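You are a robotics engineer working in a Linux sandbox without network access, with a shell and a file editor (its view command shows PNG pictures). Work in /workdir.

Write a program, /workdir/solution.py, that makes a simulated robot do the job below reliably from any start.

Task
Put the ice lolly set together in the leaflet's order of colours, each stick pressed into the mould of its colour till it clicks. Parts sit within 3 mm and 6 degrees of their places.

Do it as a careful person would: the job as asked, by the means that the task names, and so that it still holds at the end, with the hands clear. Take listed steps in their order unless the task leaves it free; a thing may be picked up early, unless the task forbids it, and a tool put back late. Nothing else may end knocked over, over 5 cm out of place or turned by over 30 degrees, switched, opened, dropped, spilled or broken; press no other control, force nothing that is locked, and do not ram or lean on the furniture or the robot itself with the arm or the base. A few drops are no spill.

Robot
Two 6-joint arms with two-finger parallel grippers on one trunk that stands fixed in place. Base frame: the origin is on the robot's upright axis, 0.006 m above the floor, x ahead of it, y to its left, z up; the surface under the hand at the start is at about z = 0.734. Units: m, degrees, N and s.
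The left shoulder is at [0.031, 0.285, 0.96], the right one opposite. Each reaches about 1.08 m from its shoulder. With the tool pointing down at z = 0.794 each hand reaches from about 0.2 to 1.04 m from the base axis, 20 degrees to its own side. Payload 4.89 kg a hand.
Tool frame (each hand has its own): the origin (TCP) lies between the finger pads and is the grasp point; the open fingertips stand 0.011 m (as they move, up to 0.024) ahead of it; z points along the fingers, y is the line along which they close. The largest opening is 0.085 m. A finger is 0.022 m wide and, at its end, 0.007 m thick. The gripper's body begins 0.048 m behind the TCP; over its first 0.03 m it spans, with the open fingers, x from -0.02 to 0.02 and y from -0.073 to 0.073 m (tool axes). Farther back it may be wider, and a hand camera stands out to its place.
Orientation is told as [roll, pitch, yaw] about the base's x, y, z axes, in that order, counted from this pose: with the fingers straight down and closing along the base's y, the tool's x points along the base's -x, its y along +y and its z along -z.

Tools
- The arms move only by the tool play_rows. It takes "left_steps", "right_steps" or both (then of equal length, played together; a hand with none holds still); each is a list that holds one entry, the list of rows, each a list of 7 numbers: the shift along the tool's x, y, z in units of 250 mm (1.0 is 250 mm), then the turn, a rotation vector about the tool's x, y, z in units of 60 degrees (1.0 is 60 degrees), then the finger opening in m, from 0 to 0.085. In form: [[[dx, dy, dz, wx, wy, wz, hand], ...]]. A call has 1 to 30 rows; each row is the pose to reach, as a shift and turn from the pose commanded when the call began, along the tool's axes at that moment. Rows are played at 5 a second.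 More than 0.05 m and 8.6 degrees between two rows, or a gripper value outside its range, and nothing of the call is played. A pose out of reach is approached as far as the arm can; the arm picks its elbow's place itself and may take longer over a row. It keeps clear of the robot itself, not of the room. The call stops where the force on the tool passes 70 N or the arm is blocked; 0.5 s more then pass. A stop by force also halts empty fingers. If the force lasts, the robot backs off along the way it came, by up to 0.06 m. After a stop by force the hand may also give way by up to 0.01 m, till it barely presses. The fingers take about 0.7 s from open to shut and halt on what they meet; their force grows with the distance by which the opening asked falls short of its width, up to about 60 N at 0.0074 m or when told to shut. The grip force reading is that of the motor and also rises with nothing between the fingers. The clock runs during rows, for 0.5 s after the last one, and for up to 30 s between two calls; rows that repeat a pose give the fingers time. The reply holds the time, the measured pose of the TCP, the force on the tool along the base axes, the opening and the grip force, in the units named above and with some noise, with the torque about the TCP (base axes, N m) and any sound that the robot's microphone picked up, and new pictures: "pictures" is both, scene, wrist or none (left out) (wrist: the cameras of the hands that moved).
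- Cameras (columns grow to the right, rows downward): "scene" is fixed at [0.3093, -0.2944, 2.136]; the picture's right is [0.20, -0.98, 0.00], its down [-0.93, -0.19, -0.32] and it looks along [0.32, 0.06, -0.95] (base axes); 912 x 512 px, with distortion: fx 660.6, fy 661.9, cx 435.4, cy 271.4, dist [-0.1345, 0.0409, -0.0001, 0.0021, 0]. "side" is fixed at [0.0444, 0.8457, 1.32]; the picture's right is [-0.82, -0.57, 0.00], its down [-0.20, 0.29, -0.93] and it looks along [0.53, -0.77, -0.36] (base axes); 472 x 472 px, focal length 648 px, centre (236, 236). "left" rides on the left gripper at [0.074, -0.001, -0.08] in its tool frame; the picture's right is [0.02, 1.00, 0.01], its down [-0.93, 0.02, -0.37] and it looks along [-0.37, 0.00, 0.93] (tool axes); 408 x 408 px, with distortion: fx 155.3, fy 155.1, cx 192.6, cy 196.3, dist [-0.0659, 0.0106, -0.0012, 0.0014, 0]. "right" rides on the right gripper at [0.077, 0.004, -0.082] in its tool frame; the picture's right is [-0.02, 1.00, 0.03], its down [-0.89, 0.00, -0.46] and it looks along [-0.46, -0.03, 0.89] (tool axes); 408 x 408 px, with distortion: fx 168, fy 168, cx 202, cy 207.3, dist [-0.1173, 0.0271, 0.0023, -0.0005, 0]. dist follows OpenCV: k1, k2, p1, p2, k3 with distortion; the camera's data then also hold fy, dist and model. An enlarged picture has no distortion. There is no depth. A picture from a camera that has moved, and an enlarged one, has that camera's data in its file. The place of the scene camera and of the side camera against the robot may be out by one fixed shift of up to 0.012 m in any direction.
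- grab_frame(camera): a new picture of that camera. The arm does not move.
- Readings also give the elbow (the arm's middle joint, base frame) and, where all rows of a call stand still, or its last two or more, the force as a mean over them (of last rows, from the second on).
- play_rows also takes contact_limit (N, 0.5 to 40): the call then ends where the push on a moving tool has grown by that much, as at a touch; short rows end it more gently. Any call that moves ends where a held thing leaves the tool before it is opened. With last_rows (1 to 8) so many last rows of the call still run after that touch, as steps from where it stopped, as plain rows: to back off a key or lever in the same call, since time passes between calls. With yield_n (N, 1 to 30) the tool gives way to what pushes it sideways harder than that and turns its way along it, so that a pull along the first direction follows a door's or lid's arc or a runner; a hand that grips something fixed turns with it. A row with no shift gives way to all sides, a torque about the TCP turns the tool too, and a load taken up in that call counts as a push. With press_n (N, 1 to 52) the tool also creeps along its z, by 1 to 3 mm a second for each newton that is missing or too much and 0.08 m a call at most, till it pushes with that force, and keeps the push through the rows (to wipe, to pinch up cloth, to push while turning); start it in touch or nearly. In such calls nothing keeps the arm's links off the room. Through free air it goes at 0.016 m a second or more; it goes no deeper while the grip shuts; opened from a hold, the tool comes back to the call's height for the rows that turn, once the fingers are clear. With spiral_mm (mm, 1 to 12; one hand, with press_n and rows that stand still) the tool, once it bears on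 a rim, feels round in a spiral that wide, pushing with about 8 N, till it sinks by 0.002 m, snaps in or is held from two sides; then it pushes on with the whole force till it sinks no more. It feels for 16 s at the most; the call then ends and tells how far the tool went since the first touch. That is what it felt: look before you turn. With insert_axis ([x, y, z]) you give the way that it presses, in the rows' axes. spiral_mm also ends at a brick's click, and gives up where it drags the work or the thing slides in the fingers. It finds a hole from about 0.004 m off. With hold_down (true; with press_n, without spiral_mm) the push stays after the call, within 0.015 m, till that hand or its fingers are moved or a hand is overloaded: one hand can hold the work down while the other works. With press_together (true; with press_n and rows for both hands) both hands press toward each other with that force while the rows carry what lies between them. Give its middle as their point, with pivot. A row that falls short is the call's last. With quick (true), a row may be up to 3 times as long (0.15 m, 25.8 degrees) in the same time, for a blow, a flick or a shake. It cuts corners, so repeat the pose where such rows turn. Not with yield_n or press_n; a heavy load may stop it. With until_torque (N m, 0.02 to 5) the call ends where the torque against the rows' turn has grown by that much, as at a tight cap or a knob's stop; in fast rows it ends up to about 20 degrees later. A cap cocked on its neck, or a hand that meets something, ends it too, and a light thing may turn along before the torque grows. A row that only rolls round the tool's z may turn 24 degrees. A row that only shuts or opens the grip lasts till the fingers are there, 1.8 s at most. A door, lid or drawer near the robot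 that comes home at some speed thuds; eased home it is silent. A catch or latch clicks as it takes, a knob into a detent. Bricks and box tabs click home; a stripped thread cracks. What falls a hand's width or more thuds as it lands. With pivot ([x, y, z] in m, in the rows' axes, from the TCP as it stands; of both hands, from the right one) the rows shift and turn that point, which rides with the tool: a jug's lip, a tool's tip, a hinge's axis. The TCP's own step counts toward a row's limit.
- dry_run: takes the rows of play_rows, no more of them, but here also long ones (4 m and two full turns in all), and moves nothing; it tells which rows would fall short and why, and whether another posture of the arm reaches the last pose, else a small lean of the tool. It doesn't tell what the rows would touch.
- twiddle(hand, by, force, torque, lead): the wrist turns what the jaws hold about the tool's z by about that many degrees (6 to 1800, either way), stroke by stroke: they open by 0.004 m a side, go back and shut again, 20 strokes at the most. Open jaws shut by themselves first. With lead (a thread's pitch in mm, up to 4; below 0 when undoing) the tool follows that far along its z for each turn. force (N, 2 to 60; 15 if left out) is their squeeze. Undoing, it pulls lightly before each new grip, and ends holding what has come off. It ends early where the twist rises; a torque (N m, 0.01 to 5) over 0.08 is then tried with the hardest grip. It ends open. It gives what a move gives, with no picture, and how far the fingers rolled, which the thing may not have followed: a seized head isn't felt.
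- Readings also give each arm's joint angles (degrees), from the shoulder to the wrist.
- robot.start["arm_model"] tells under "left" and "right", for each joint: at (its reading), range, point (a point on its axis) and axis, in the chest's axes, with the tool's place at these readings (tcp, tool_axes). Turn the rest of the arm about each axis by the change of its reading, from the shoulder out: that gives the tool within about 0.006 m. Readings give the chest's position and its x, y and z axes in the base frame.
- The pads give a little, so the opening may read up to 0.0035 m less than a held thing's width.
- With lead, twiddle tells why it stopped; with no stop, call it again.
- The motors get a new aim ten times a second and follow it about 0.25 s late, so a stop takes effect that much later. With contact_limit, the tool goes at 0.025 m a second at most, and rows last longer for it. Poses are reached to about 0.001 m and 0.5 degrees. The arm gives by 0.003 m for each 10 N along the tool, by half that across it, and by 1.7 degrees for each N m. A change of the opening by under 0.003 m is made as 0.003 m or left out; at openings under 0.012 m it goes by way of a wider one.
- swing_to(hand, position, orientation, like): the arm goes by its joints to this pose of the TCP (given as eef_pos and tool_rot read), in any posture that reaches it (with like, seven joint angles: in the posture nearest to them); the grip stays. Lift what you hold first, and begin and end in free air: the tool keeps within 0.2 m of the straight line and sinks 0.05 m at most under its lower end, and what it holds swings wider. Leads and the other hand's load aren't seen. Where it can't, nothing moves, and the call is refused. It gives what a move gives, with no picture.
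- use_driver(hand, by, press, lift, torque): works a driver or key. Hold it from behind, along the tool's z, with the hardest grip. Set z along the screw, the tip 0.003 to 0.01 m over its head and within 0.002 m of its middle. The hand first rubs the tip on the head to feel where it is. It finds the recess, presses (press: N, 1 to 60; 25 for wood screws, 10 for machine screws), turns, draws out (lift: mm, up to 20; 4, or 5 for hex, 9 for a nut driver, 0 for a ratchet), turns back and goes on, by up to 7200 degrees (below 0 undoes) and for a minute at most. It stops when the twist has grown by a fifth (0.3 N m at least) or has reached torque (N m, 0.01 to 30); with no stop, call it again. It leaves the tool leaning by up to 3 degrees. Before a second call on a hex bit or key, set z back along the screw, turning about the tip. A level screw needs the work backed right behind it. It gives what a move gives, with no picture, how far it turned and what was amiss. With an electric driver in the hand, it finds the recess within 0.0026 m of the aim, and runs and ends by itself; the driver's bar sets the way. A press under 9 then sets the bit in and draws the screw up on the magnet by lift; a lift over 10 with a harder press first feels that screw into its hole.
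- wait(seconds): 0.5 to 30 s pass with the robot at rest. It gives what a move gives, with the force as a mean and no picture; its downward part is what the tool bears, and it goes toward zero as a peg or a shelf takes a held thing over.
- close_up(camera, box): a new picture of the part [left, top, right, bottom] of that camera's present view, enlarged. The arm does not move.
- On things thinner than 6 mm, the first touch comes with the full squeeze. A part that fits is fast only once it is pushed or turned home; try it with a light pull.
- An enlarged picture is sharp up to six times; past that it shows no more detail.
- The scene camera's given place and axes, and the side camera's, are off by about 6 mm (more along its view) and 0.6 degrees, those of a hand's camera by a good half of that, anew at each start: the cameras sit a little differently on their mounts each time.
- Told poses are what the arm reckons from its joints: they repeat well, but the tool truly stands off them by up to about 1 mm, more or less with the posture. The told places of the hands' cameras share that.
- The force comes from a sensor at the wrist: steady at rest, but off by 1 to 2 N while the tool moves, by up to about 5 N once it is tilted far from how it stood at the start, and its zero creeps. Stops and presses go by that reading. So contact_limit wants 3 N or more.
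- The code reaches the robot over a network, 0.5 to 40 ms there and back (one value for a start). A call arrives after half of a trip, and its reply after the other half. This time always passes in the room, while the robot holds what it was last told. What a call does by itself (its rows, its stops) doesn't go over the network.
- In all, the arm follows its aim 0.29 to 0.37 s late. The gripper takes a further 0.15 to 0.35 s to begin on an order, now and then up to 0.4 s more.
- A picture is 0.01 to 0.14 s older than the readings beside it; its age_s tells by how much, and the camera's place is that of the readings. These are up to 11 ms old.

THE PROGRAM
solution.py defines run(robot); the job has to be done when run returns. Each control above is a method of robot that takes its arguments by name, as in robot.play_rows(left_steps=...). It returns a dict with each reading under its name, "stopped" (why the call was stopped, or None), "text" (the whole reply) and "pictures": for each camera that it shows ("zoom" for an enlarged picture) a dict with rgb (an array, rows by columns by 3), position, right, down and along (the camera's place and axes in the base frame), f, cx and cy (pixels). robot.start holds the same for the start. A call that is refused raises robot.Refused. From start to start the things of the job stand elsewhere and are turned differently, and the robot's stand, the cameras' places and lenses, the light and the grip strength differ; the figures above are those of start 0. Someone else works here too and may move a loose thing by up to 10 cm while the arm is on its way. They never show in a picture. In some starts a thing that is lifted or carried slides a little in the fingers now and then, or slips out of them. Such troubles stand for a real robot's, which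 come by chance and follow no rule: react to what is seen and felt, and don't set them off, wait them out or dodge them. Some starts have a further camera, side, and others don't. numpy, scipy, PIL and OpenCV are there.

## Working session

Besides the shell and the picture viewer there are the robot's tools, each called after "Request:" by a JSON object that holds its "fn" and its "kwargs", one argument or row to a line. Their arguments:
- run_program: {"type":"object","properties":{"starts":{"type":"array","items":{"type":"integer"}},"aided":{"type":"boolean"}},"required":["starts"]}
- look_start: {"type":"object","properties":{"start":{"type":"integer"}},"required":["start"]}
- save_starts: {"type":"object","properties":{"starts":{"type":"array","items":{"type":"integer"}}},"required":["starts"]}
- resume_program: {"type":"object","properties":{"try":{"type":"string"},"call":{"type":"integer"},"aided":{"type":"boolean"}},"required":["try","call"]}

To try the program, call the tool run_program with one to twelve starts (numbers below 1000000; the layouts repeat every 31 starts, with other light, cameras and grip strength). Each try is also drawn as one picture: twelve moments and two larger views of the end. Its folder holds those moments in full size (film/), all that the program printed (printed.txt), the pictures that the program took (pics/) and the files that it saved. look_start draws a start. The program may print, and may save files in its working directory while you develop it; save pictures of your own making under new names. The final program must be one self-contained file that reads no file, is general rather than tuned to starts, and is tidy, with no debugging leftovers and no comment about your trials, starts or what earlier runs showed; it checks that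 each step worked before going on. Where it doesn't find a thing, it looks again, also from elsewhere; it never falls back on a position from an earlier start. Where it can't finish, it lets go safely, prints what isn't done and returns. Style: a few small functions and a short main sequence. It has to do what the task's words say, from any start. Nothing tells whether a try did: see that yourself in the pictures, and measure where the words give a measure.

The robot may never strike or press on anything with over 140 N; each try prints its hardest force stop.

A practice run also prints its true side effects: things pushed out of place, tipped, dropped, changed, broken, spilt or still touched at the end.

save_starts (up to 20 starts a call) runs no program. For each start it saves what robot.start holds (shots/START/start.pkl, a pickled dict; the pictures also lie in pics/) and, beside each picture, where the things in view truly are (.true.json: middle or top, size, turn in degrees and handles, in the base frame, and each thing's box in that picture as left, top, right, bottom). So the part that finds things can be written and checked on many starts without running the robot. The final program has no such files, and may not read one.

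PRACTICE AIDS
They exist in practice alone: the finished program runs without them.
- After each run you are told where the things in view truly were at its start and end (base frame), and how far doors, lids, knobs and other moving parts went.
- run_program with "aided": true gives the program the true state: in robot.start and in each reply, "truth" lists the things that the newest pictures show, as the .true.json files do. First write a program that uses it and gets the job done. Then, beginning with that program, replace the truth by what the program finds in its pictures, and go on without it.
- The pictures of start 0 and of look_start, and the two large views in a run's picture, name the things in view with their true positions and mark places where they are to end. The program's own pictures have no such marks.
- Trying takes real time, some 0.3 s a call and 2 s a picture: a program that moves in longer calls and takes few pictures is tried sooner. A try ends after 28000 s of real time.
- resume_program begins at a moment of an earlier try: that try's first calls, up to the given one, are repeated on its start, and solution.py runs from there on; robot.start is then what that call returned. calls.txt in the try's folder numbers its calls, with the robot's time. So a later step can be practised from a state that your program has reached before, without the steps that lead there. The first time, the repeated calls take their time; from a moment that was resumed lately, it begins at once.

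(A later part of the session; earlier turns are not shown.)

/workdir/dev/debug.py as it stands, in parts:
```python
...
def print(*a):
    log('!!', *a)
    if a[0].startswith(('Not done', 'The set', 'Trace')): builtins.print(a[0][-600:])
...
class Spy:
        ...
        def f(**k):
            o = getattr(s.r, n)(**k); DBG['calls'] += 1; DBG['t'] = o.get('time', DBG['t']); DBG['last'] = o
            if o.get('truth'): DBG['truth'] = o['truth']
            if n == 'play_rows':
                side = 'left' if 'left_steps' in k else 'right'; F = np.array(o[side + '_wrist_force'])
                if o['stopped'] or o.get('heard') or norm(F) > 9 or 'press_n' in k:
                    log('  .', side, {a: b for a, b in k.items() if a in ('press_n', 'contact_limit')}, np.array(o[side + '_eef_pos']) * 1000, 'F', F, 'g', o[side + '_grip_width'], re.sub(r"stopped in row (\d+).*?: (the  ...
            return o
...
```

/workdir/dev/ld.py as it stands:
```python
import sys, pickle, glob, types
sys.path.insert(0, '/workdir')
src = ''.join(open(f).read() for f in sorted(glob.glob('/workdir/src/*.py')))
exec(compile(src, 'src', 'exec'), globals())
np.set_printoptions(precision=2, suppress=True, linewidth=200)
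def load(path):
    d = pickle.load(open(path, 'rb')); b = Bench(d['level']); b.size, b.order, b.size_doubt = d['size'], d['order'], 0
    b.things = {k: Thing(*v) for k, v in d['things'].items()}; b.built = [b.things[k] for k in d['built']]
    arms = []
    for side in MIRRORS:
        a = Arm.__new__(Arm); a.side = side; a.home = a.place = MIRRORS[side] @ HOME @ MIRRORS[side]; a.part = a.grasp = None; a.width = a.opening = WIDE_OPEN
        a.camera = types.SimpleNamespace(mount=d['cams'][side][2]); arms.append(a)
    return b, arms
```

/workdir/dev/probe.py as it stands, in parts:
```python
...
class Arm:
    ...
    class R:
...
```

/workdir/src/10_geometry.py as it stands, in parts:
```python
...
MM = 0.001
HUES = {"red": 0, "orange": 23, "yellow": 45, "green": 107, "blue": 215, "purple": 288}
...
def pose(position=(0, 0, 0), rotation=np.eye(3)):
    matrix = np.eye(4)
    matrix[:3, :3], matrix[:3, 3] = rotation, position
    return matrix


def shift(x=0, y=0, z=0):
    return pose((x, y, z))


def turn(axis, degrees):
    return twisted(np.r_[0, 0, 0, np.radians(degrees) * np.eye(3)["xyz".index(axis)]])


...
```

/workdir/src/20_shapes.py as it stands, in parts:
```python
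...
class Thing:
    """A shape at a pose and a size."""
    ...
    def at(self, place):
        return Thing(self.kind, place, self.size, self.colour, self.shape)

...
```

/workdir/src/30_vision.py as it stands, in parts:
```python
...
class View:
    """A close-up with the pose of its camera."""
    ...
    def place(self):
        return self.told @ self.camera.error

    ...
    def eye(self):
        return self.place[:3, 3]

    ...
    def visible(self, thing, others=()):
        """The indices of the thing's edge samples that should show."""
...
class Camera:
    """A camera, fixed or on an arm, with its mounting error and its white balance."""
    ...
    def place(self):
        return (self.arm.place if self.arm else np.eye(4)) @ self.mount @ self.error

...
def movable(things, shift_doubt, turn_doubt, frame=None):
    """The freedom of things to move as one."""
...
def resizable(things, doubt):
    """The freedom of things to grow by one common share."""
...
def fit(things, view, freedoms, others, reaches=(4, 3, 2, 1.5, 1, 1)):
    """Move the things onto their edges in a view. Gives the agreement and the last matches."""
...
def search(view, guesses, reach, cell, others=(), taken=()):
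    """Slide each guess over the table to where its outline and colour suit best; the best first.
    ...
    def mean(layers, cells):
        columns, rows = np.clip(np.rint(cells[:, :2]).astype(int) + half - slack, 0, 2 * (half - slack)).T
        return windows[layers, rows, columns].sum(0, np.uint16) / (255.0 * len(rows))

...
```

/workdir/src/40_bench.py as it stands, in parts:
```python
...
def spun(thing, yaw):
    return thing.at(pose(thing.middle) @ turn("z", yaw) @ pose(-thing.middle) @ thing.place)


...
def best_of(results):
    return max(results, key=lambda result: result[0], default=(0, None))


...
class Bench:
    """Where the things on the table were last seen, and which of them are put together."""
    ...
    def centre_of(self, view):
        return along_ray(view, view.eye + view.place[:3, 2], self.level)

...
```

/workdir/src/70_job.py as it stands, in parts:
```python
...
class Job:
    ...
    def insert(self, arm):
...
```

View /workdir/v/a.jpg

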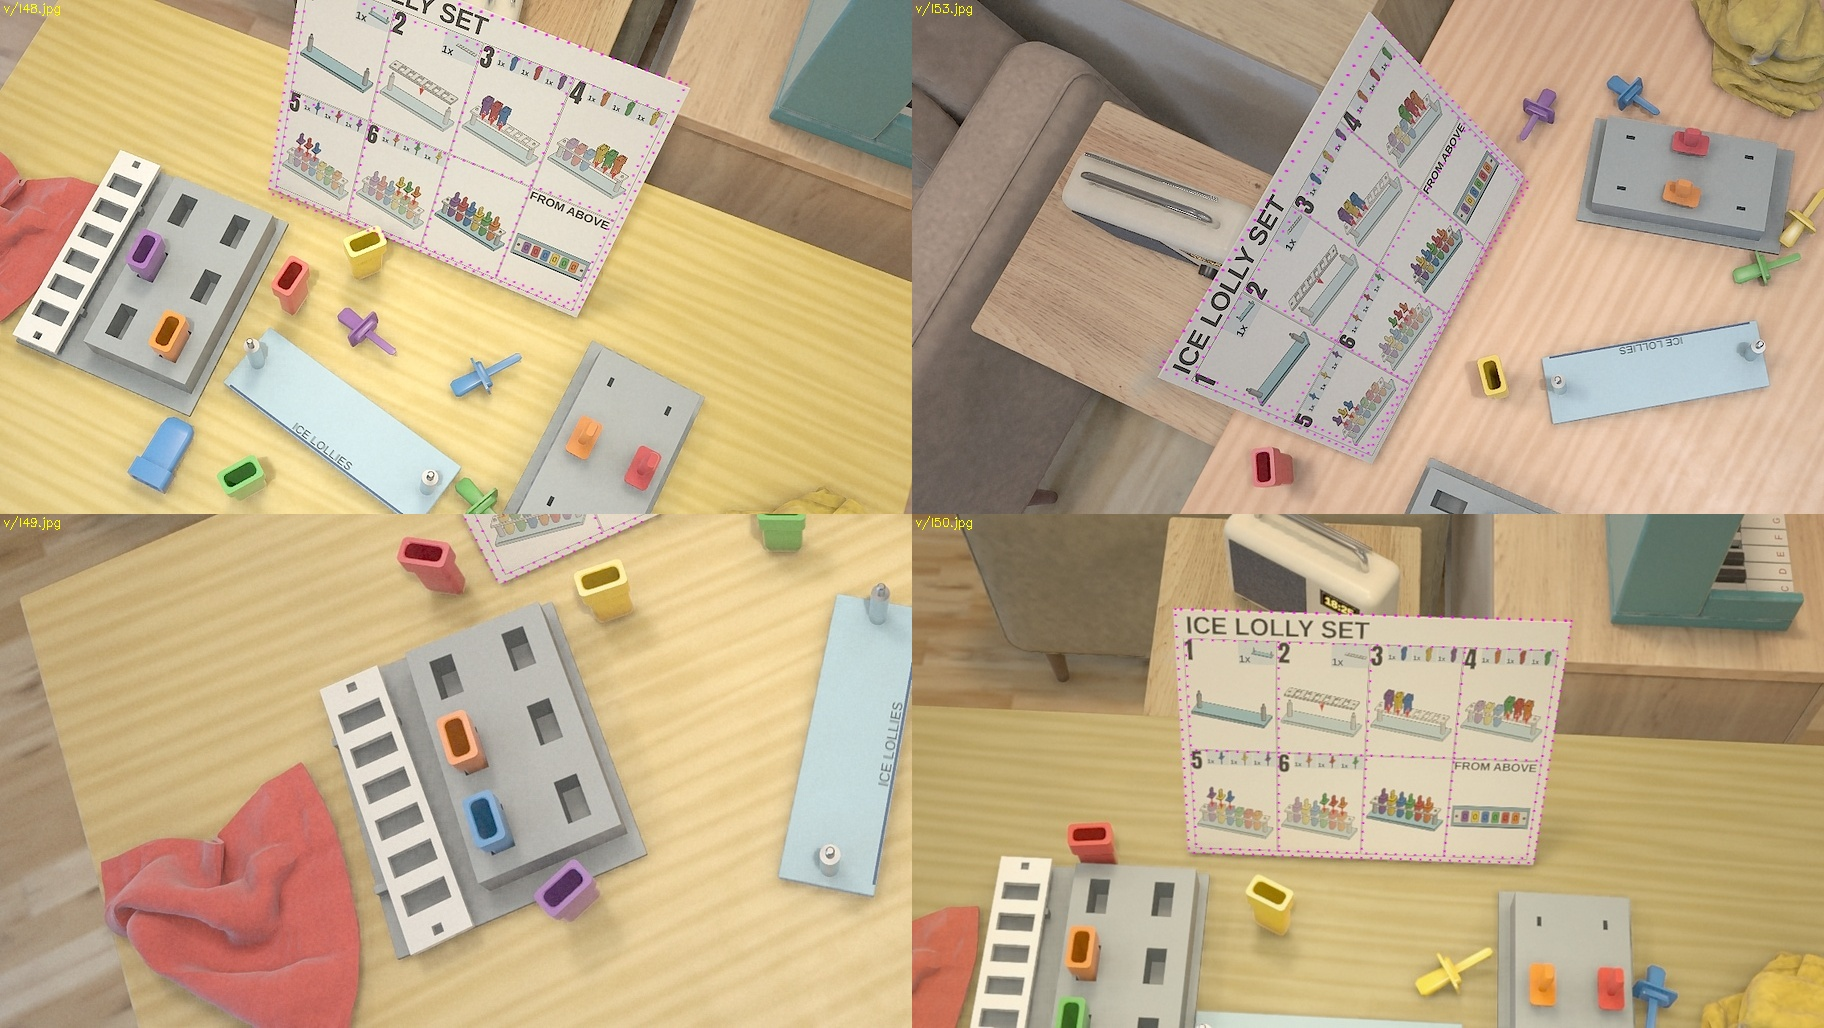

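```bash
cd /workdir && cat > dev/t_leaf.py <<'E'
from t_pads import *
import time,os
def settle2(view, guess, others, reach, size_doubt, n, td, reaches=(7, 5, 4, 3, 2, 1.5, 1.5)):
    nearby = search(view, [spun(guess, yaw) for yaw in range(-4, 5)], reach, 2 * MM, others)
    res=[]
    for _,thing in nearby[:n]:
        freedoms = [movable([thing], (20, 20, 0), td), resizable([thing], size_doubt)]
        score, matches = fit([thing], view, freedoms, others, reaches)
        res.append((score,thing))
    return best_of(res)
rows=[]
for d in sorted(glob.glob('runs/02[1-6]_start*')):
    cam=Camera.__new__(Camera); cam.error,cam.gains,cam.hues,cam.arm=np.eye(4),np.ones(3),dict(HUES),None
    fs=sorted(glob.glob(d+'/pics/*_zoom.png'))[:10]
    if not fs: continue
    def ld(f):
        c=json.load(open(f[:-3]+'json')); c['rgb']=cv2.imread(f)[...,::-1].copy(); return View(cam,c)
    vs=[ld(f) for f in fs]; ov=vs[0]
    b=Bench(.74); b.size=1
    spot=pose(b.centre_of(ov))
    guesses = [Thing('leaflet', spot @ shift(0.15) @ turn("z", yaw) @ turn("x", 60), 1, 'grey') for yaw in range(-126, -53, 3)]
    r=search(ov,guesses,.55,5*MM); g=r[0][1]
    cu=max(vs[1:],key=lambda v:len(v.visible(g)))
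    row=[settle2(cu,g,[],.046,.03,1,4)[0],settle2(cu,g,[],.046,.03,3,4)[0],settle2(cu,g,[],.046,.03,1,(0,0,4))[0],settle2(cu,g,[],.046,.03,3,(1,1,4))[0],settle2(cu,g,[],.046,.03,1,4,(4,3,3,2,2,1.5,1.5))[0],settle2(cu,g,[],.046,.03,3,4,(4,3,3,2,2,1.5,1.5))[0]]
    rows.append(row); print(d,round(r[0][0],2),np.array(row),flush=True)
print(np.min(rows,0),np.mean(rows,0))
E
OMP_NUM_THREADS=1 python dev/t_leaf.py
```

```text
runs/021_start11 1.19 [0.62 0.62 0.59 0.62 0.62 0.62]
runs/021_start17 1.14 [0.52 0.57 0.51 0.58 0.46 0.46]
runs/021_start18 1.14 [0.6  0.61 0.55 0.6  0.6  0.6 ]
runs/021_start19 1.05 [0.57 0.6  0.53 0.6  0.57 0.59]
runs/021_start20 1.09 [0.62 0.62 0.6  0.61 0.56 0.56]
runs/021_start21 1.14 [0.6  0.6  0.62 0.62 0.56 0.56]
runs/021_start22 1.09 [0.38 0.38 0.3  0.3  0.3  0.3 ]
runs/021_start23 1.13 [0.57 0.58 0.57 0.58 0.57 0.58]
runs/021_start24 1.16 [0.58 0.63 0.56 0.63 0.58 0.63]
runs/021_start25 1.17 [0.62 0.62 0.51 0.58 0.58 0.58]
runs/021_start26 1.16 [0.6  0.61 0.57 0.61 0.57 0.6 ]
runs/021_start45 1.16 [0.58 0.6  0.58 0.59 0.51 0.6 ]
runs/023_start18 1.14 [0.6  0.61 0.55 0.6  0.6  0.6 ]
runs/023_start19 1.05 [0.57 0.6  0.53 0.6  0.57 0.59]
runs/023_start2 1.17 [0.73 0.73 0.62 0.72 0.74 0.74]
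runs/023_start26 1.16 [0.6  0.61 0.57 0.61 0.57 0.6 ]
runs/023_start27 1.15 [0.62 0.62 0.62 0.62 0.57 0.57]
runs/023_start29 1.18 [0.61 0.62 0.6  0.61 0.6  0.63]
runs/023_start30 1.15 [0.56 0.58 0.53 0.59 0.56 0.58]
runs/023_start31 1.15 [0.65 0.65 0.57 0.65 0.66 0.66]
runs/023_start34 1.1 [0.54 0.55 0.56 0.57 0.54 0.54]
runs/023_start35 1.17 [0.59 0.59 0.55 0.59 0.57 0.57]
runs/023_start45 1.16 [0.58 0.6  0.58 0.59 0.51 0.6 ]
runs/023_start9 1.14 [0.64 0.64 0.6  0.64 0.64 0.65]
runs/025_start30 1.14 [0.56 0.58 0.53 0.58 0.56 0.58]
runs/025_start32 1.16 [0.64 0.69 0.62 0.69 0.62 0.69]
runs/025_start36 1.13 [0.46 0.46 0.46 0.46 0.46 0.46]
runs/025_start37 1.12 [0.59 0.59 0.57 0.59 0.59 0.59]
runs/025_start38 1.09 [0.61 0.61 0.6  0.61 0.58 0.6 ]
runs/025_start39 1.16 [0.64 0.64 0.61 0.64 0.55 0.62]
runs/025_start40 1.11 [0.58 0.58 0.58 0.58 0.51 0.55]
runs/025_start41 1.13 [0.5  0.58 0.4  0.59 0.44 0.46]
runs/025_start42 1.08 [0.63 0.63 0.6  0.62 0.59 0.59]
runs/025_start43 1.16 [0.61 0.62 0.58 0.61 0.59 0.61]
runs/025_start44 1.12 [0.46 0.49 0.45 0.49 0.39 0.44]
runs/025_start64 1.21 [0.59 0.61 0.58 0.59 0.59 0.61]
runs/026_start44 1.12 [0.47 0.5  0.46 0.49 0.39 0.45]
runs/026_start46 1.16 [0.58 0.58 0.54 0.58 0.53 0.58]
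runs/026_start47 1.15 [0.74 0.76 0.67 0.75 0.63 0.75]
runs/026_start48 1.14 [0.36 0.43 0.33 0.46 0.24 0.31]
runs/026_start49 1.13 [0.56 0.56 0.54 0.57 0.39 0.39]
runs/026_start50 0.97 [0.56 0.56 0.55 0.55 0.54 0.54]
runs/026_start51 1.13 [0.58 0.58 0.55 0.59 0.57 0.58]
runs/026_start52 1.18 [0.58 0.58 0.57 0.58 0.58 0.58]
runs/026_start53 1.15 [0.28 0.43 0.24 0.46 0.25 0.43]
runs/026_start54 1.17 [0.67 0.74 0.69 0.71 0.67 0.72]
runs/026_start55 1.16 [0.55 0.55 0.57 0.59 0.55 0.55]
runs/026_start56 1.15 [0.6  0.63 0.58 0.63 0.49 0.59]
[0.28 0.38 0.24 0.3  0.24 0.3 ] [0.57 0.59 0.55 0.59 0.54 0.57]
```

```bash
cd /workdir && cat > dev/t_leaf2.py <<'E'
from t_pads import *
for d in sorted(glob.glob('runs/02[1-6]_start*')):
    fs=sorted(glob.glob(d+'/bench*'))
    if not fs: continue
    b,_=load(fs[0]); l=b.things['leaflet']; R=l.place[:3,:3]
    print(d[5:],'size %.3f set %.3f level %.3f'%(l.size,b.size,b.level),'tilt %.1f roll %.1f z %.1f'%(np.degrees(np.arccos(R[2,2])),np.degrees(np.arcsin(R[2,0])),1000*(l.place[2,3]-b.level)), 'yaw %.0f'%np.degrees(np.arctan2(R[1,0],R[0,0])))
E
python dev/t_leaf2.py; grep -i leaflet runs/026_start48/printed.txt runs/026_start53/printed.txt | head
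```

```text
021_start11 size 0.999 set 1.035 level 0.731 tilt 59.5 roll -0.1 z 0.7 yaw -89
021_start17 size 1.003 set 0.981 level 0.749 tilt 59.5 roll -0.5 z 0.9 yaw -85
021_start18 size 1.005 set 0.930 level 0.734 tilt 59.6 roll 0.2 z 0.6 yaw -88
021_start19 size 1.001 set 1.043 level 0.744 tilt 60.3 roll 0.2 z -0.1 yaw -83
021_start20 size 1.007 set 1.049 level 0.738 tilt 59.9 roll 0.3 z 0.2 yaw -91
021_start21 size 1.006 set 1.049 level 0.741 tilt 60.0 roll 0.2 z -0.2 yaw -92
021_start22 size 0.981 set 0.956 level 0.748 tilt 56.4 roll -0.3 z 5.3 yaw -91
021_start23 size 1.003 set 0.998 level 0.739 tilt 59.5 roll 0.2 z 0.9 yaw -97
021_start24 size 1.007 set 1.049 level 0.741 tilt 60.0 roll -0.7 z -0.1 yaw -87
021_start25 size 1.008 set 0.983 level 0.741 tilt 58.8 roll -0.9 z 1.7 yaw -95
021_start26 size 1.013 set 0.964 level 0.733 tilt 60.5 roll 0.7 z -0.7 yaw -90
021_start45 size 1.007 set 1.048 level 0.736 tilt 59.7 roll 0.3 z 0.3 yaw -92
023_start18 size 1.005 set 0.930 level 0.735 tilt 59.6 roll 0.3 z 2.0 yaw -88
023_start19 size 0.996 set 1.043 level 0.744 tilt 59.4 roll -0.6 z 3.2 yaw -82
023_start2 size 1.010 set 0.963 level 0.738 tilt 59.3 roll -0.6 z 3.1 yaw -90
023_start26 size 1.012 set 0.963 level 0.733 tilt 60.5 roll 0.7 z 3.4 yaw -90
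023_start27 size 1.005 set 0.999 level 0.733 tilt 59.7 roll 0.5 z 2.8 yaw -96
023_start29 size 1.009 set 1.015 level 0.734 tilt 59.2 roll -0.4 z 2.4 yaw -92
023_start30 size 1.000 set 0.977 level 0.734 tilt 59.0 roll 0.0 z 1.4 yaw -92
023_start31 size 1.007 set 0.948 level 0.735 tilt 58.9 roll 0.4 z 2.3 yaw -95
023_start34 size 1.004 set 0.926 level 0.747 tilt 59.9 roll 0.3 z 2.0 yaw -96
023_start35 size 1.008 set 1.019 level 0.732 tilt 60.5 roll -0.3 z 2.0 yaw -89
023_start45 size 1.007 set 1.048 level 0.736 tilt 60.0 roll 0.5 z 2.7 yaw -92
023_start9 size 1.005 set 0.968 level 0.730 tilt 59.6 roll 0.4 z 2.4 yaw -94
025_start30 size 1.000 set 0.977 level 0.734 tilt 59.0 roll 0.0 z 1.4 yaw -92
025_start32 size 1.006 set 1.049 level 0.735 tilt 59.5 roll 0.1 z 1.6 yaw -86
025_start36 size 1.002 set 1.047 level 0.749 tilt 59.5 roll -0.6 z 3.2 yaw -86
025_start37 size 1.001 set 1.038 level 0.748 tilt 59.7 roll -0.1 z 1.2 yaw -96
025_start38 size 1.004 set 1.043 level 0.732 tilt 59.7 roll 0.2 z 1.7 yaw -97
025_start39 size 1.004 set 0.978 level 0.738 tilt 59.4 roll 0.3 z 2.3 yaw -89
025_start40 size 1.009 set 0.968 level 0.729 tilt 54.5 roll 0.5 z 7.5 yaw -94
025_start41 size 1.007 set 1.048 level 0.747 tilt 60.2 roll 0.5 z 2.7 yaw -84
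025_start42 size 1.005 set 1.036 level 0.731 tilt 58.8 roll -0.1 z 1.6 yaw -89
025_start43 size 1.006 set 0.997 level 0.733 tilt 59.6 roll 0.4 z 2.4 yaw -90
025_start44 size 1.008 set 1.048 level 0.737 tilt 58.5 roll -0.4 z 2.5 yaw -85
025_start64 size 1.001 set 0.961 level 0.739 tilt 59.5 roll -0.6 z 3.1 yaw -89
026_start44 size 1.008 set 1.049 level 0.736 tilt 58.5 roll -0.4 z 2.6 yaw -85
026_start46 size 1.004 set 0.952 level 0.734 tilt 59.6 roll -0.3 z 1.9 yaw -89
026_start47 size 1.012 set 1.014 level 0.735 tilt 60.4 roll -0.7 z 3.5 yaw -87
026_start49 size 1.002 set 0.929 level 0.735 tilt 59.5 roll 0.6 z 3.1 yaw -89
026_start50 size 1.001 set 1.045 level 0.744 tilt 59.3 roll -0.0 z 1.0 yaw -83
026_start51 size 1.005 set 1.049 level 0.738 tilt 59.9 roll -0.2 z 1.9 yaw -90
026_start52 size 1.001 set 1.048 level 0.741 tilt 59.6 roll -0.1 z 1.5 yaw -92
026_start54 size 1.004 set 0.999 level 0.740 tilt 59.8 roll -0.3 z 2.1 yaw -96
026_start55 size 1.008 set 1.051 level 0.740 tilt 59.9 roll -0.7 z 3.5 yaw -87
026_start56 size 1.002 set 0.981 level 0.741 tilt 59.4 roll 0.5 z 2.7 yaw -96
```

```bash
cd /workdir && python - <<'E'
import re
s=open('dev/t_leaf.py').read()
s=s.replace("nearby = search(view, [spun(guess, yaw) for yaw in range(-4, 5)], reach, 2 * MM, others)",
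"nearby = search(view, [spun(Thing(guess.kind,guess.place,guess.size*(1+k*size_doubt/2),guess.colour), yaw) for yaw in range(-4, 5) for k in range(-2,3)], reach, 2 * MM, others)")
s=re.sub(r"    row=\[.*\n","    t0=time.time(); row=[settle2(cu,g,[],.046,.03,1,4)[0],settle2(cu,g,[],.046,.03,3,4)[0],settle2(cu,g,[],.046,.03,3,(1,1,4))[0],settle2(cu,g,[],.046,.03,5,(1,1,4))[0],time.time()-t0]\n",s)
s=s.replace("'runs/02[1-6]_start*'","'runs/02[156]_start*'")
open('dev/t_leaf.py','w').write(s)
E
OMP_NUM_THREADS=1 python dev/t_leaf.py
```

```text
runs/021_start11 1.19 [0.62 0.62 0.62 0.62 0.47]
runs/021_start17 1.14 [0.67 0.67 0.67 0.67 0.41]
runs/021_start18 1.14 [0.61 0.61 0.6  0.61 0.42]
runs/021_start19 1.05 [0.64 0.65 0.63 0.63 0.41]
runs/021_start20 1.09 [0.64 0.64 0.63 0.63 0.4 ]
runs/021_start21 1.14 [0.63 0.63 0.62 0.62 0.39]
runs/021_start22 1.09 [0.57 0.62 0.62 0.62 0.4 ]
runs/021_start23 1.13 [0.6  0.6  0.59 0.59 0.41]
runs/021_start24 1.16 [0.63 0.63 0.64 0.64 0.41]
runs/021_start25 1.17 [0.61 0.62 0.59 0.59 0.39]
runs/021_start26 1.16 [0.6  0.61 0.61 0.61 0.4 ]
runs/021_start45 1.16 [0.59 0.6  0.6  0.6  0.41]
runs/025_start30 1.14 [0.59 0.61 0.61 0.62 0.42]
runs/025_start32 1.16 [0.69 0.69 0.69 0.69 0.41]
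runs/025_start36 1.13 [0.61 0.66 0.66 0.66 0.4 ]
runs/025_start37 1.12 [0.59 0.59 0.59 0.59 0.41]
runs/025_start38 1.09 [0.61 0.61 0.61 0.61 0.39]
runs/025_start39 1.16 [0.66 0.66 0.66 0.67 0.41]
runs/025_start40 1.11 [0.5  0.5  0.56 0.57 0.41]
runs/025_start41 1.13 [0.6  0.6  0.6  0.6  0.42]
runs/025_start42 1.08 [0.62 0.62 0.62 0.62 0.39]
runs/025_start43 1.16 [0.61 0.62 0.61 0.61 0.4 ]
runs/025_start44 1.12 [0.54 0.6  0.59 0.59 0.38]
runs/025_start64 1.21 [0.59 0.61 0.59 0.59 0.4 ]
runs/026_start44 1.12 [0.54 0.6  0.59 0.6  0.39]
runs/026_start46 1.16 [0.58 0.6  0.6  0.6  0.4 ]
runs/026_start47 1.15 [0.65 0.73 0.72 0.75 0.4 ]
runs/026_start48 1.14 [0.6  0.64 0.63 0.63 0.39]
runs/026_start49 1.13 [0.59 0.59 0.59 0.59 0.39]
runs/026_start50 0.97 [0.6  0.6  0.59 0.59 0.4 ]
runs/026_start51 1.13 [0.59 0.6  0.6  0.6  0.4 ]
runs/026_start52 1.18 [0.57 0.57 0.57 0.58 0.41]
runs/026_start53 1.15 [0.62 0.62 0.62 0.62 0.43]
runs/026_start54 1.17 [0.67 0.74 0.71 0.71 0.43]
runs/026_start55 1.16 [0.61 0.63 0.62 0.63 0.44]
runs/026_start56 1.15 [0.62 0.63 0.63 0.64 0.41]
[0.5  0.5  0.56 0.57 0.38] [0.61 0.62 0.62 0.62 0.41]
```

```bash
cd /workdir && python - <<'E'
import sys; sys.path.insert(0,'dev'); from sub import sub
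sub('40_','''    nearby = search(view, [spun(guess, yaw) for yaw in range(-4, 5)], reach, 2 * MM, others)
    thing = best_of(nearby)[1] or guess.at(guess.place)
    freedoms = [movable([thing], (20, 20, 4 * (thing.kind == "rack")), 4 if thing.kind == "leaflet" else (0, 0, 4)),
                movable([thing], 0, 2 * (thing.kind == "rack")), resizable([thing], size_doubt)]
    score, matches = fit([thing], view, freedoms, others, (7, 5, 4, 3, 2, 1.5, 1.5))
    return score, thing, matches
''','''    guesses = [spun(Thing(guess.kind, guess.place, guess.size * factor, guess.colour), yaw)
               for factor in np.unique(1 + size_doubt * np.linspace(-1, 1, 5)) for yaw in range(-4, 5)]
    rise, tilt = {"rack": (4, 2), "leaflet": (0, 1)}.get(guess.kind, (0, 0))
    results = []
    for _, thing in search(view, guesses, reach, 2 * MM, others)[:3] or [(0, guesses[0])]:
        freedoms = [movable([thing], (20, 20, rise), (tilt, tilt, 4)), resizable([thing], size_doubt)]
        score, matches = fit([thing], view, freedoms, others, (7, 5, 4, 3, 2, 1.5, 1.5))
        results.append((score, thing, matches))
    return best_of(results)
''')
sub('40_','(0.75 if kind == "rack" else 0.6)','(0.75 if kind == "rack" else 0.55)')
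E
grep -n "orange stick" runs/026_start49/log.txt | head; grep -n "disagree" -B1 runs/026_start50/log.txt runs/023_start35/log.txt | cut -c1-500
```

```text
9:[41 #60] found [('blue stick', 0.87, 0.0), ('orange stick', 0.87, 0.1), ('yellow stick', 0.9, 0.0), ('purple stick', 0.88, 0.1), ('green stick', 0.79, 0.1), ('red stick', 0.77, 0.1)]
140:[424 #255] plan orange stick right top w11 skew 0 lean 0 cost 0.0 slant 0 room [0. 6.] 0.3s
141:[428 #257] follow right orange stick True 0.87 moved [-0.8  1.1  2.4] err [0.6 0.2 0.3] tilt 0/0 d57
142:[428 #257] plan orange stick right top w11 skew 0 lean 0 cost 0.0 slant 0 room [0. 6.] 0.3s
156:[459 #274] !! orange stick: the orange stick is not home
158:[465 #281] follow scene orange stick False 0.55 moved [0. 0. 0.] err [ 29.2 -20.1  -1.1] tilt 0/3 d61
159:[465 #287] found [('orange stick', 0.61, 0.3), ('orange stick', 0.82, 0.1)]
161:[478 #289] follow right orange stick True 0.79 moved [ 0.5 -1.  -1.6] err [-0.3  0.5  1.3] tilt 104/104 d62
162:[478 #289] plan orange stick right low w9 skew 0 lean 100 cost 0.0 slant 4 room [0. 6.] 0.2s
163:[481 #291] follow right orange stick True 0.84 moved [ 0.4  0.1 -0.9] err [0.1 0.6 0.5] tilt 104/104 d63
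runs/026_start50/log.txt-6-[33 #42] cal [('s', 'rack', 0.97), ('s', 'mould b', 0.69), ('s', 'leaflet', 0.68), ('s', 'stand', 0.83), ('s', 'stick b', 0.62), ('l', 'mould b', 0.6), ('l', 'rack', 0.92), ('l', 'stand', 0.84), ('l', 'stand', 0.78), ('l', 'pads', 0.9), ('r', 'stick b', 0.55), ('r', 'stand', 0.59), ('r', 'stand', 0.29), ('r', 'pads', 0.85)]
runs/026_start50/log.txt:7:[33 #42] !! calibration: the cameras disagree about where things stand
--
runs/023_start35/log.txt-6-[34 #34] cal [('s', 'rack', 0.98), ('s', 'mould b', 0.77), ('s', 'leaflet', 0.69), ('s', 'stand', 0.88), ('s', 'stick b', 0.7), ('l', 'mould b', 0.13), ('l', 'rack', 0.97), ('l', 'stand', 0.63), ('l', 'stand', 0.3), ('l', 'pads', 0.84), ('r', 'stick b', 0.59), ('r', 'stand', 0.33), ('r', 'stand', 0.74), ('r', 'pads', 0.86)]
runs/023_start35/log.txt:7:[34 #34] !! calibration: the cameras disagree about where things stand
```

```bash
cd /workdir && cat src/10_geometry.py src/50_arm.py src/60_grasps.py
```

```text
"""Put the ice lolly set together: rack on the stand, moulds in the rack, sticks in the moulds.

Things are located by fitting the edges of their shapes to close-ups. Poses are 4 x 4 matrices in
the base frame, in metres and degrees; shapes are drawn in millimetres at the set's nominal size.
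"""
import itertools
from collections import namedtuple
from functools import lru_cache

import cv2
import numpy as np
from numpy.linalg import inv, norm
from scipy.optimize import linear_sum_assignment
from scipy.spatial import ConvexHull
from scipy.spatial.transform import Rotation

MM = 0.001
HUES = {"red": 0, "orange": 23, "yellow": 45, "green": 107, "blue": 215, "purple": 288}


class Trouble(Exception):
    """A step did not go as planned."""


# ---------------------------------------------------------------- poses

def pose(position=(0, 0, 0), rotation=np.eye(3)):
    matrix = np.eye(4)
    matrix[:3, :3], matrix[:3, 3] = rotation, position
    return matrix


def shift(x=0, y=0, z=0):
    return pose((x, y, z))


def turn(axis, degrees):
    return twisted(np.r_[0, 0, 0, np.radians(degrees) * np.eye(3)["xyz".index(axis)]])


def twisted(twist):
    """The pose of a shift and a rotation vector."""
    return pose(twist[:3], cv2.Rodrigues(np.array(twist[3:], float))[0])


def twist_of(matrix):
    return np.r_[matrix[:3, 3], Rotation.from_matrix(matrix[:3, :3]).as_rotvec()]


def apply(matrix, points):
    return points @ matrix[:3, :3].T + matrix[:3, 3]


def distance(first, second):
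    return norm((first - second)[:3, 3])


def unit(vectors):
    return vectors / (norm(vectors, axis=-1, keepdims=True) + 1e-12)


def dot(a, b):
    return (a * b).sum(-1)


def ramp(value, low, high):
    return np.clip((value - low) / (high - low), 0, 1)


DOWN = turn("y", 180)


# ---------------------------------------------------------------- arms

UPPER_ARM, FOREARM, WRIST_ASIDE, WRIST_AHEAD, HAND, LINK_RADIUS = 0.425, 0.392, 0.134, 0.1, 0.242, 0.05
SHOULDER = np.array([0.06, 0.42, 0.96])
JOINT_LIMITS = np.array([[-100, 100], [-60, 110], [6, 158], [-40, 250], [15, 165], [-172, 172]])
MIRRORS = {"left": np.eye(4), "right": np.diag([1.0, -1, 1, 1])}
HOME = pose((0.33, 0.45, 1.03)) @ DOWN
WIDE_OPEN = 0.085


def joints_for(side, places):
    """The joint angles for tool poses, elbow up; not a number where they are out of reach."""
    places = MIRRORS[side] @ places @ MIRRORS[side]
    x, z = places[..., :3, 0], places[..., :3, 2]
    wrist = places[..., :3, 3] - HAND * z - SHOULDER
    with np.errstate(invalid="ignore"):
        pan = np.arctan2(wrist[..., 1], wrist[..., 0]) + np.arcsin(WRIST_ASIDE / norm(wrist[..., :2], axis=-1))
        out = np.stack([np.cos(pan), np.sin(pan), 0 * pan], -1)
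        aside = np.cross((0, 0, 1), out)
        ahead = unit(np.cross(z, aside))
        far, high = dot(wrist - WRIST_AHEAD * ahead, out), (wrist - WRIST_AHEAD * ahead)[..., 2]
        elbow = np.arccos((far ** 2 + high ** 2 - UPPER_ARM ** 2 - FOREARM ** 2) / (2 * UPPER_ARM * FOREARM))
        lift = np.arctan2(far, high) - np.arctan2(FOREARM * np.sin(elbow), UPPER_ARM + FOREARM * np.cos(elbow))
        bend = lift + elbow + np.arctan2(ahead[..., 2], dot(ahead, out))
        roll = np.arctan2(dot(np.cross(ahead, x), z), -dot(ahead, x))
        return np.degrees(np.stack([-pan, lift, elbow, bend, np.arccos(-dot(z, aside)), roll], -1))


def chain(side, joints):
    """The poses of the elbow, of the wrist's three joints and of the tool, for joint angles."""
    pan, lift, elbow, bend, swing, roll = joints
    links = [pose(SHOULDER) @ turn("z", -pan) @ turn("y", lift) @ shift(z=UPPER_ARM),
             turn("y", elbow) @ shift(z=FOREARM), turn("y", -bend) @ shift(y=-WRIST_ASIDE), shift(WRIST_AHEAD),
             turn("x", swing - 90) @ turn("z", roll) @ shift(z=-HAND) @ DOWN]
    return MIRRORS[side] @ list(itertools.accumulate(links, np.matmul)) @ MIRRORS[side]


def arm_room(side, place, obstacles):
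    """The gap between the obstacles and the forearm and wrist, for a tool pose."""
    corners = chain(side, joints_for(side, place))[:4, :3, 3]
    points = np.linspace(corners[:-1], corners[1:], 12).reshape(-1, 3)
    return min(thing.gap(points, 0.1) for thing in obstacles) - LINK_RADIUS


def strain(side, places):
    """A cost that grows near the joints' limits and is infinite beyond them."""
    joints = joints_for(side, places)
    room = np.minimum(joints - JOINT_LIMITS[:, 0], JOINT_LIMITS[:, 1] - joints)
    cost = dot((1 - ramp(room, 0, np.array([20, 20, 25, 30, 30, 15]))) ** 2, (1, 1, 3, 2, 2, 2))
    return np.where((room > 0).all(-1), cost, np.inf)


def rows_between(start, goal, stride=0.045):
    twist = twist_of(inv(start) @ goal)
    return max(norm(twist[:3]) / stride, np.degrees(norm(twist[3:])) / 8)


def sweep(side, start, goal):
    """Tool poses along the straight way of the joints, each at most one row from the last."""
    ends = joints_for(side, np.array([start, goal]))
    for count in itertools.count(int(rows_between(start, goal)) + 1):
        places = [chain(side, joints)[-1] for joints in np.linspace(*ends, count + 1)]
        if all(rows_between(a, b) <= 1 for a, b in zip(places, places[1:])):
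            return places[1:]


class Arm:
    """One arm with its camera and what it holds."""

    def __init__(self, robot, side):
        self.robot, self.side, self.home = robot, side, MIRRORS[side] @ HOME @ MIRRORS[side]
        self.opening, self.part, self.grasp = WIDE_OPEN, None, None
        self.update(robot.start)
        self.camera = Camera(robot, side, self)

    def update(self, reply):
        roll, pitch, yaw = reply[f"{self.side}_tool_rot"]
        self.place = pose(reply[f"{self.side}_eef_pos"]) @ turn("z", yaw) @ turn("y", pitch) @ turn("x", roll) @ DOWN
        self.width = reply[f"{self.side}_grip_width"]
        if self.part:
            self.part.place = self.place @ inv(self.grasp.hold)

    def play(self, places, **options):
        """Move through tool poses; a held part that is gone afterwards is trouble."""
        twists = [twist_of(inv(self.place) @ place) for place in places]
        rows = [np.r_[twist[:3] / 0.25, np.degrees(twist[3:]) / 60, self.opening].tolist() for twist in twists]
        try:
            reply = self.robot.play_rows(**{f"{self.side}_steps": [rows]}, **options)
        except self.robot.Refused as refusal:
            raise Trouble(f"a move was refused: {refusal}") from refusal
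        self.update(reply)
        if self.part and "snap" in str(reply.get("heard")):
            self.part.clicked = True
        if self.part and self.width < self.opening + 1.5 * MM:
            part, self.part = self.part, None
            raise Trouble(f"the {part} slipped out of the fingers")
        return reply

    def trace(self, places):
        """Move through any number of poses in free air, and come to rest."""
        places = places + places[-1:]
        for first in range(0, len(places), 21):
            chunk = places[first:first + 21]
            reply = self.play(chunk)
            if rows_between(self.place, chunk[-1]) > 0.5:
                raise Trouble(f"the {self.side} arm stopped short: {reply['stopped']}")

    def line(self, goal, stride=0.03):
        """Tool poses along a straight line."""
        count, twist = int(rows_between(self.place, goal, stride)) + 1, twist_of(inv(self.place) @ goal)
        return [self.place @ twisted(twist * (k + 1) / count) for k in range(count)]

    def slide(self, goal, stride=0.03):
        self.trace(self.line(goal, stride))

    def feel(self, goal, limit):
        """Go slowly toward a pose; True if something was touched on the way."""
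        return bool(self.play(self.line(goal, max(4 * MM, distance(goal, self.place) / 25)),
                              contact_limit=limit)["stopped"])

    def push_down(self, force, radius=0):
        """Bear down with a force, circling twice at a radius (mm) if given. Gives how far the hand sank."""
        height, shares = self.place[2, 3], np.linspace(0, 1, 25 if radius else 8)[1:]
        steps = radius * MM * np.minimum(1, 5 * np.minimum(shares, 1 - shares)) * np.exp(4j * np.pi * shares)
        self.play([shift(step.real, step.imag) @ self.place for step in steps],
                  press_n=force, insert_axis=(-self.place[2, :3]).tolist())
        return height - self.place[2, 3]

    def spread(self, opening):
        if opening != self.opening:
            self.opening = opening
            self.play([self.place])

    def close_on(self, part, grasp):
        doubt = (8 if grasp.skew else 2) * MM
        self.spread(max(0, grasp.width - doubt - 6 * MM))
        if self.width < 1.5 * MM or abs(self.width - grasp.width) > doubt:
            width = self.width
            self.let_go()
            raise Trouble(f"the fingers shut to {width / MM:.1f} mm, not on the {part}")
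        self.part, self.grasp = part, grasp._replace(width=self.width)

    def let_go(self, room=5 * MM):
        """Open a little and back away along the fingers."""
        self.part = None
        self.spread(min(WIDE_OPEN, max(self.width + 2 * room, 0.014)))
        self.slide(self.place @ shift(z=-0.05), 0.02)

    def raised(self, place, height):
        """A pose like the given one but at a height, drawn in toward the shoulder as far as needed."""
        inward = unit((MIRRORS[self.side][:3, :3] @ SHOULDER - place[:3, 3]) * (1, 1, 0))
        for pull in np.arange(0, 0.3, 0.01):
            higher = pose(pull * inward + (0, 0, max(0, height - place[2, 3]))) @ place
            if joints_for(self.side, higher)[2] > 20:
                return higher
        return place

    def travel(self, goal, obstacles):
        """Go to a pose by the most direct way that keeps the hand and its load off the obstacles."""
        def room(place):
            load = [self.part.at(place @ inv(self.grasp.hold))] if self.part else []
            gaps = [clearance(thing, obstacles, 0.025) for thing in [gripper(place, opening)] + load]
            return min(*gaps, arm_room(self.side, place, obstacles) + 0.01)

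        if rows_between(self.place, goal) < 0.06:
            return
        opening, obstacles = max(self.opening, self.width), [thing for thing in obstacles if thing is not self.part]
        ends = [(self.place, room(self.place)), (goal, room(goal))]
        heights = min(self.place[2, 3], goal[2, 3]) + np.array([0.03, 0.06, 0.1, 0.15, 0.24])
        routes = [[]] + [[self.raised(end, height) for end, _ in ends] for height in heights]
        routes += [[route[0], self.home, route[1]] for route in routes[-2:]]
        best = (-np.inf, [])
        for route in routes:
            stops = [self.place, *route, goal]
            if np.isfinite(joints_for(self.side, np.array(stops))).all():
                places = [place for a, b in zip(stops, stops[1:]) if rows_between(a, b) > 0.01
                          for place in sweep(self.side, a, b)]
                spare = min(room(place) - min(0.024, *(gap - 2 * MM + 0.2 * distance(place, end)
                                                       for end, gap in ends)) for place in places)
                best = best_of([best, (spare, places)])
                if spare >= 0:
                    break
        if best[0] < -0.012:
            raise Trouble(f"the {self.side} arm finds no clear way")
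        self.trace(best[1])


# ---------------------------------------------------------------- choosing grasps

Grasp = namedtuple("Grasp", "top skew width cost hold")

# Where parts may be gripped: whether by the top end, the point (x, z), the turn of the closing line
# from the part's y, the width there, how far the fingertips may go past the point, and a cost.
SITES = {
    "rack": [(True, (x, 4), 0, RACK_WIDTH, (9, 5, 3, 1.5, 0), abs(x) / 25) for x in (0, -15, 15, -30, 30)]
            + [(True, (0, 4), 90, 17, (9, 6, 3, 1.5, 0), 1)],
    "mould": [(True, (0, 73), 0, 47, (7, 3), 0), (True, (0, 73), 90, 27, (7, 3), 0.1),
              (False, (0, 32), 0, 40, (7, 4), 0), (False, (0, 32), 90, 20, (9, 4), 0),
              (False, (0, 44), 0, 40, (7, 4), 0.5), (False, (0, 44), 90, 20, (9, 4), 0.5)],
    "stick": [(True, (0, 76), 90, 11.5, (13, 8, 4), 0), (True, (0, 76), 0, 21, (13, 8, 4), 1),
              (True, (0, 70), 0, 20.5, (4, 2, 0), 3), (False, (0, 24), 90, 3.6, (9, 5), 0.2),
              (False, (0, 24), 0, 10, (9, 5), 0), (False, (0, 30), 0, 10, (9, 5, 3), 0.3),
              (False, (0, 14), 0, 10, (9, 5, 3), 0.5), (False, (0, 3), 0, 10, (9, 4), 2),
              (False, (0, 48), 0, 47, (8, 4, -2), 1.5), (False, (0, 48), 90, 27, (8, 0, -8), 1.5)],
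}
SKEWS = (0, 12, -12, 24, -24, 36, -36)
HAND_OVER_COST = 2.5


@lru_cache(None)
def grasps(kind, size):
    """All ways to hold a part; hold is the tool's pose in the part's frame.

    A skewed grasp takes a part over its corners, which helps at the end of the arm's reach.
    """
    result = []
    for top, (x, z), across, width, depths, cost in SITES[kind]:
        width *= size * MM
        for flip, lean, depth in itertools.product((0, 180), range(-180, 180, 10), depths):
            if abs(lean) <= 130 if top else abs(lean) >= 60:
                extra = (depths[0] - depth) / 10 + (0 if top else max(0, 90 - abs(lean)) / 20)
                for skew in SKEWS if kind != "rack" and 50 <= abs(lean) <= 130 else [0]:
                    hold = (shift(x * size * MM, 0, z * size * MM) @ turn("z", across + flip + skew) @ turn("y", lean)
                            @ DOWN @ shift(z=depth * MM - fingertip(width)))
                    result.append(Grasp(top, skew, width, cost + extra + 3 * bool(skew) + abs(skew) / 10, hold))
    return result


def cheapest(options, surcharge):
    """The least cost and its item among (cost, item) options; surcharges are reckoned only as needed."""
    best = (np.inf, None)
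    for cost, item in sorted(options, key=lambda option: option[0]):
        if cost >= best[0]:
            break
        best = min(best, (cost + surcharge(item), item), key=lambda option: option[0])
    return best


def finger_room(place, width, obstacles):
    """A cost for how tight it is round a hand at a pose, and how far each finger should stand off."""
    options = []
    for room in (6 * MM, 3 * MM, 1.5 * MM):
        closing = fingertip(width) - fingertip(width + 2 * room)
        gap = clearance(gripper(place @ shift(z=max(closing, 0)), width + 2 * room), obstacles, 4 * MM)
        if gap > 0:
            gap = min(clearance(gripper(place @ shift(z=-back), width + 2 * room), obstacles, gap)
                      for back in (0.015, 0.035))
        options.append((4 * (1 - min(gap, room) / (4 * MM)) ** 2 if gap > 0.3 * MM else np.inf, -room))
        if not -5 * MM < gap < room / 2:
            break
    return min(options)[0], -min(options)[1]


def slant(places):
    """The angle of the tool against straight down."""
    return np.degrees(np.arccos(np.clip(-places[..., 2, 2], -1, 1)))


def seatings(bench, side, part, choices):
    """For each grasp and each way round, the cost of seating a part with it, obstacles aside."""
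    options, choices = [], [grasp for grasp in choices if grasp.top and not grasp.skew]
    for seat in (bench.seat(part), bench.seat(part) @ turn("z", 180)) if choices else ():
        places = seat @ np.array([grasp.hold for grasp in choices])
        costs = (strain(side, places) + strain(side, shift(z=HOVER[part.kind]) @ places)) / 2
        costs += np.where(slant(places) < 52, (slant(places) / 25) ** 2, np.inf)
        options += [(cost + grasp.cost, (grasp, seat)) for cost, grasp in zip(costs, choices)]
    return [option for option in options if option[0] < np.inf]


def seating_room(bench, part, grasp, seat):
    return finger_room(seat @ grasp.hold, grasp.width, bench.obstacles(part))


def best_seating(bench, side, part, choices):
    return cheapest(seatings(bench, side, part, choices), lambda item: seating_room(bench, part, *item)[0])


def plan_pick(bench, arms, part, shunned):
    """The arm and grasp that take a part up and, directly or by hand-overs, lead to its seat best."""
    choices, obstacles = grasps(part.kind, bench.size), bench.obstacles()
    places = part.place @ np.array([grasp.hold for grasp in choices])
    onward = {arm: best_seating(bench, arm.side, part, choices)[0] for arm in arms}
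    options = []
    for arm, other in itertools.permutations(arms):
        costs = sum(strain(arm.side, p) for p in (places, places @ shift(z=-0.07), shift(z=0.07) @ places)) / 3
        costs += np.where(slant(places) < 65, (slant(places) / 35) ** 2, np.inf)
        costs += abs(joints_for(arm.side, places) - joints_for(arm.side, arm.place)).max(1) / 300
        for cost, grasp in zip(costs, choices):
            if cost < np.inf:
                cost += sum(2 for failed in shunned if rows_between(failed.hold, grasp.hold, 5 * MM) < 2)
                options += [(cost + extra, (arm, grasp, seat))
                            for extra, (_, seat) in seatings(bench, arm.side, part, [grasp])]
                if part.kind != "rack":
                    extra = 2 * HAND_OVER_COST + onward[arm] if grasp.top else HAND_OVER_COST + onward[other]
                    options.append((cost + grasp.cost + extra, (arm, grasp, None)))

    def surcharge(item):
        arm, grasp, seat = item
        cost = finger_room(part.place @ grasp.hold, grasp.width, obstacles)[0]
        if cost < np.inf:
            eye = (part.place @ grasp.hold @ shift(z=-0.07) @ arm.camera.mount)[:3, 3]
            cost += 2 * np.any([thing.hides(part.points[::20], eye) for thing in bench.besides(part)], 0).mean()
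            cost += 200 * max(0, 0.015 - arm_room(arm.side, part.place @ grasp.hold, obstacles))
            cost += 0 if seat is None else seating_room(bench, part, grasp, seat)[0]
        return cost

    _, choice = cheapest(options, surcharge)
    if not choice:
        raise Trouble(f"no hand can get at the {part}")
    return choice[:2]


def plan_lift(bench, arm):
    """The shift that takes a gripped part out from under what overhangs it, before it is lifted."""
    def gaps(step):
        moved = arm.part.at(pose(step) @ arm.part.place), gripper(pose(step) @ arm.place, arm.width)
        return np.array([min(clearance(thing, [other], 6 * MM) for thing in moved)
                         for other in bench.obstacles(arm.part)])

    def scraping(aside):
        steps = [aside / 3, aside * 2 / 3] + [aside + (0, 0, z) for z in np.arange(0, 0.11, 0.008)]
        return np.maximum(0, before - np.min([gaps(step) for step in steps], 0)).sum() / MM

    before, options = gaps(np.zeros(3)), [(0, np.zeros(3))]
    if before.min() > -5 * MM and arm.part.kind != "rack":
        options += [(1 + 50 * reach, apply(turn("z", heading), np.array([reach, 0, 2 * MM])))
                    for reach in (0.01, 0.02, 0.035, 0.05) for heading in range(0, 360, 30)]
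    return cheapest(options, scraping)[1]


def plan_hand_over(bench, giver, taker):
    """The taker's grasp, and the pose in which the giver holds the part out to it."""
    part, held = giver.part, giver.grasp
    choices = [grasp for grasp in grasps(part.kind, bench.size)
               if grasp.top != held.top and not grasp.skew and grasp.hold[:3, 2] @ held.hold[:3, 2] < 0.3]
    if held.top:
        options = [(grasp.cost + abs(grasp.hold[:3, 2] @ held.hold[:3, 2] + 0.3), (grasp, None)) for grasp in choices]
    else:
        options = seatings(bench, taker.side, part, choices)
    options = [(cost + extra, (*item, spot)) for extra, spot in meeting_spots(bench, part) for cost, item in options]
    obstacles, best = [gripper(held.hold, held.width + 0.01), part.at(np.eye(4))], {}

    def surcharge(item):
        grasp, seat, spot = item
        cost = finger_room(grasp.hold, grasp.width, obstacles)[0]
        if cost < np.inf:
            best[id(item)] = meeting(bench, spot, giver, taker, grasp, seat)
            cost += best[id(item)][0] + (0 if seat is None else seating_room(bench, part, grasp, seat)[0])
        return cost

    _, choice = cheapest(options, surcharge)
    if not choice:
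        raise Trouble(f"the {part} can't be passed to the other hand")
    return choice[0], best[id(choice)][1]


@lru_cache(None)
def attitudes():
    """Tool orientations from straight down to level."""
    return np.array([turn("z", heading) @ turn("y", lean) @ turn("z", roll) @ DOWN for lean in range(10, 91, 10)
                     for heading in range(0, 360, 15) for roll in range(0, 360, 15)])


def meeting_spots(bench, part):
    """Low, free points between the arms with their costs: a near one, and one well away from the table's edge."""
    def crowding(spot):
        return 100 * (0.09 - min(thing.gap(spot[None], 0.09) for thing in bench.besides(part)))

    ys, heights = np.arange(-0.18, 0.19, 0.06), np.arange(0.12, 0.3, 0.02)
    return [cheapest([(max(15 * (0.8 - x), 3 * (x - 0.8)) + abs(y) + 10 * z, np.array([x, y, bench.level + z]))
                      for x, y, z in itertools.product(xs, ys, heights)], crowding)
            for xs in (np.arange(0.54, 0.67, 0.03), np.arange(0.76, 0.95, 0.02))]


def meeting(bench, spot, giver, taker, grasp, seat):
    """The easiest pose for a part between two hands, each on its own side, with its cost."""
    giving = pose(spot) @ attitudes()
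    taking = giving @ inv(giver.grasp.hold) @ grasp.hold
    apart = (taking - giving)[:, 1, 2] * MIRRORS[giver.side][1, 1] * HAND
    wrists = np.minimum(*((places @ shift(z=-HAND))[:, 2, 3] for places in (giving, taking)))
    usable = (apart > 0.24) & (wrists > bench.level + 0.18)
    giving, taking = giving[usable], taking[usable]
    back = shift(z=-0.07)
    costs = strain(giver.side, giving) + strain(taker.side, taking) + strain(taker.side, taking @ back)
    costs += strain(giver.side, giving @ shift(z=-0.05)) + 5 * np.maximum(0, 0.32 - apart[usable])
    costs += (slant(giving) / 120) ** 2 + (slant(taking) / 120) ** 2
    onward = [] if seat is None else [(taker, taking, seat @ grasp.hold)]
    for arm, places, other_end in [(giver, giving, giver.place), (taker, taking, taker.place)] + onward:
        costs += abs(joints_for(arm.side, places) - joints_for(arm.side, other_end)).max(1) / 500

    def crowding(k):
        gap = min(arm_room(giver.side, giving[k], obstacles), arm_room(taker.side, taking[k], obstacles), 0.03)
        for thing in (gripper(giving[k], giver.width), giver.part.at(giving[k] @ inv(giver.grasp.hold)),
                      gripper(taking[k], grasp.width), gripper(taking[k] @ back, WIDE_OPEN)):
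            if gap < 0.017 or (gap := clearance(thing, obstacles, gap)) < 0.017:
                return np.inf
        return 30 * (0.03 - gap)

    obstacles = bench.obstacles(giver.part)
    cost, k = cheapest([(costs[k], k) for k in np.argsort(costs)[:60] if costs[k] < np.inf], crowding)
    return cost, None if k is None else giving[k] @ inv(giver.grasp.hold)
```

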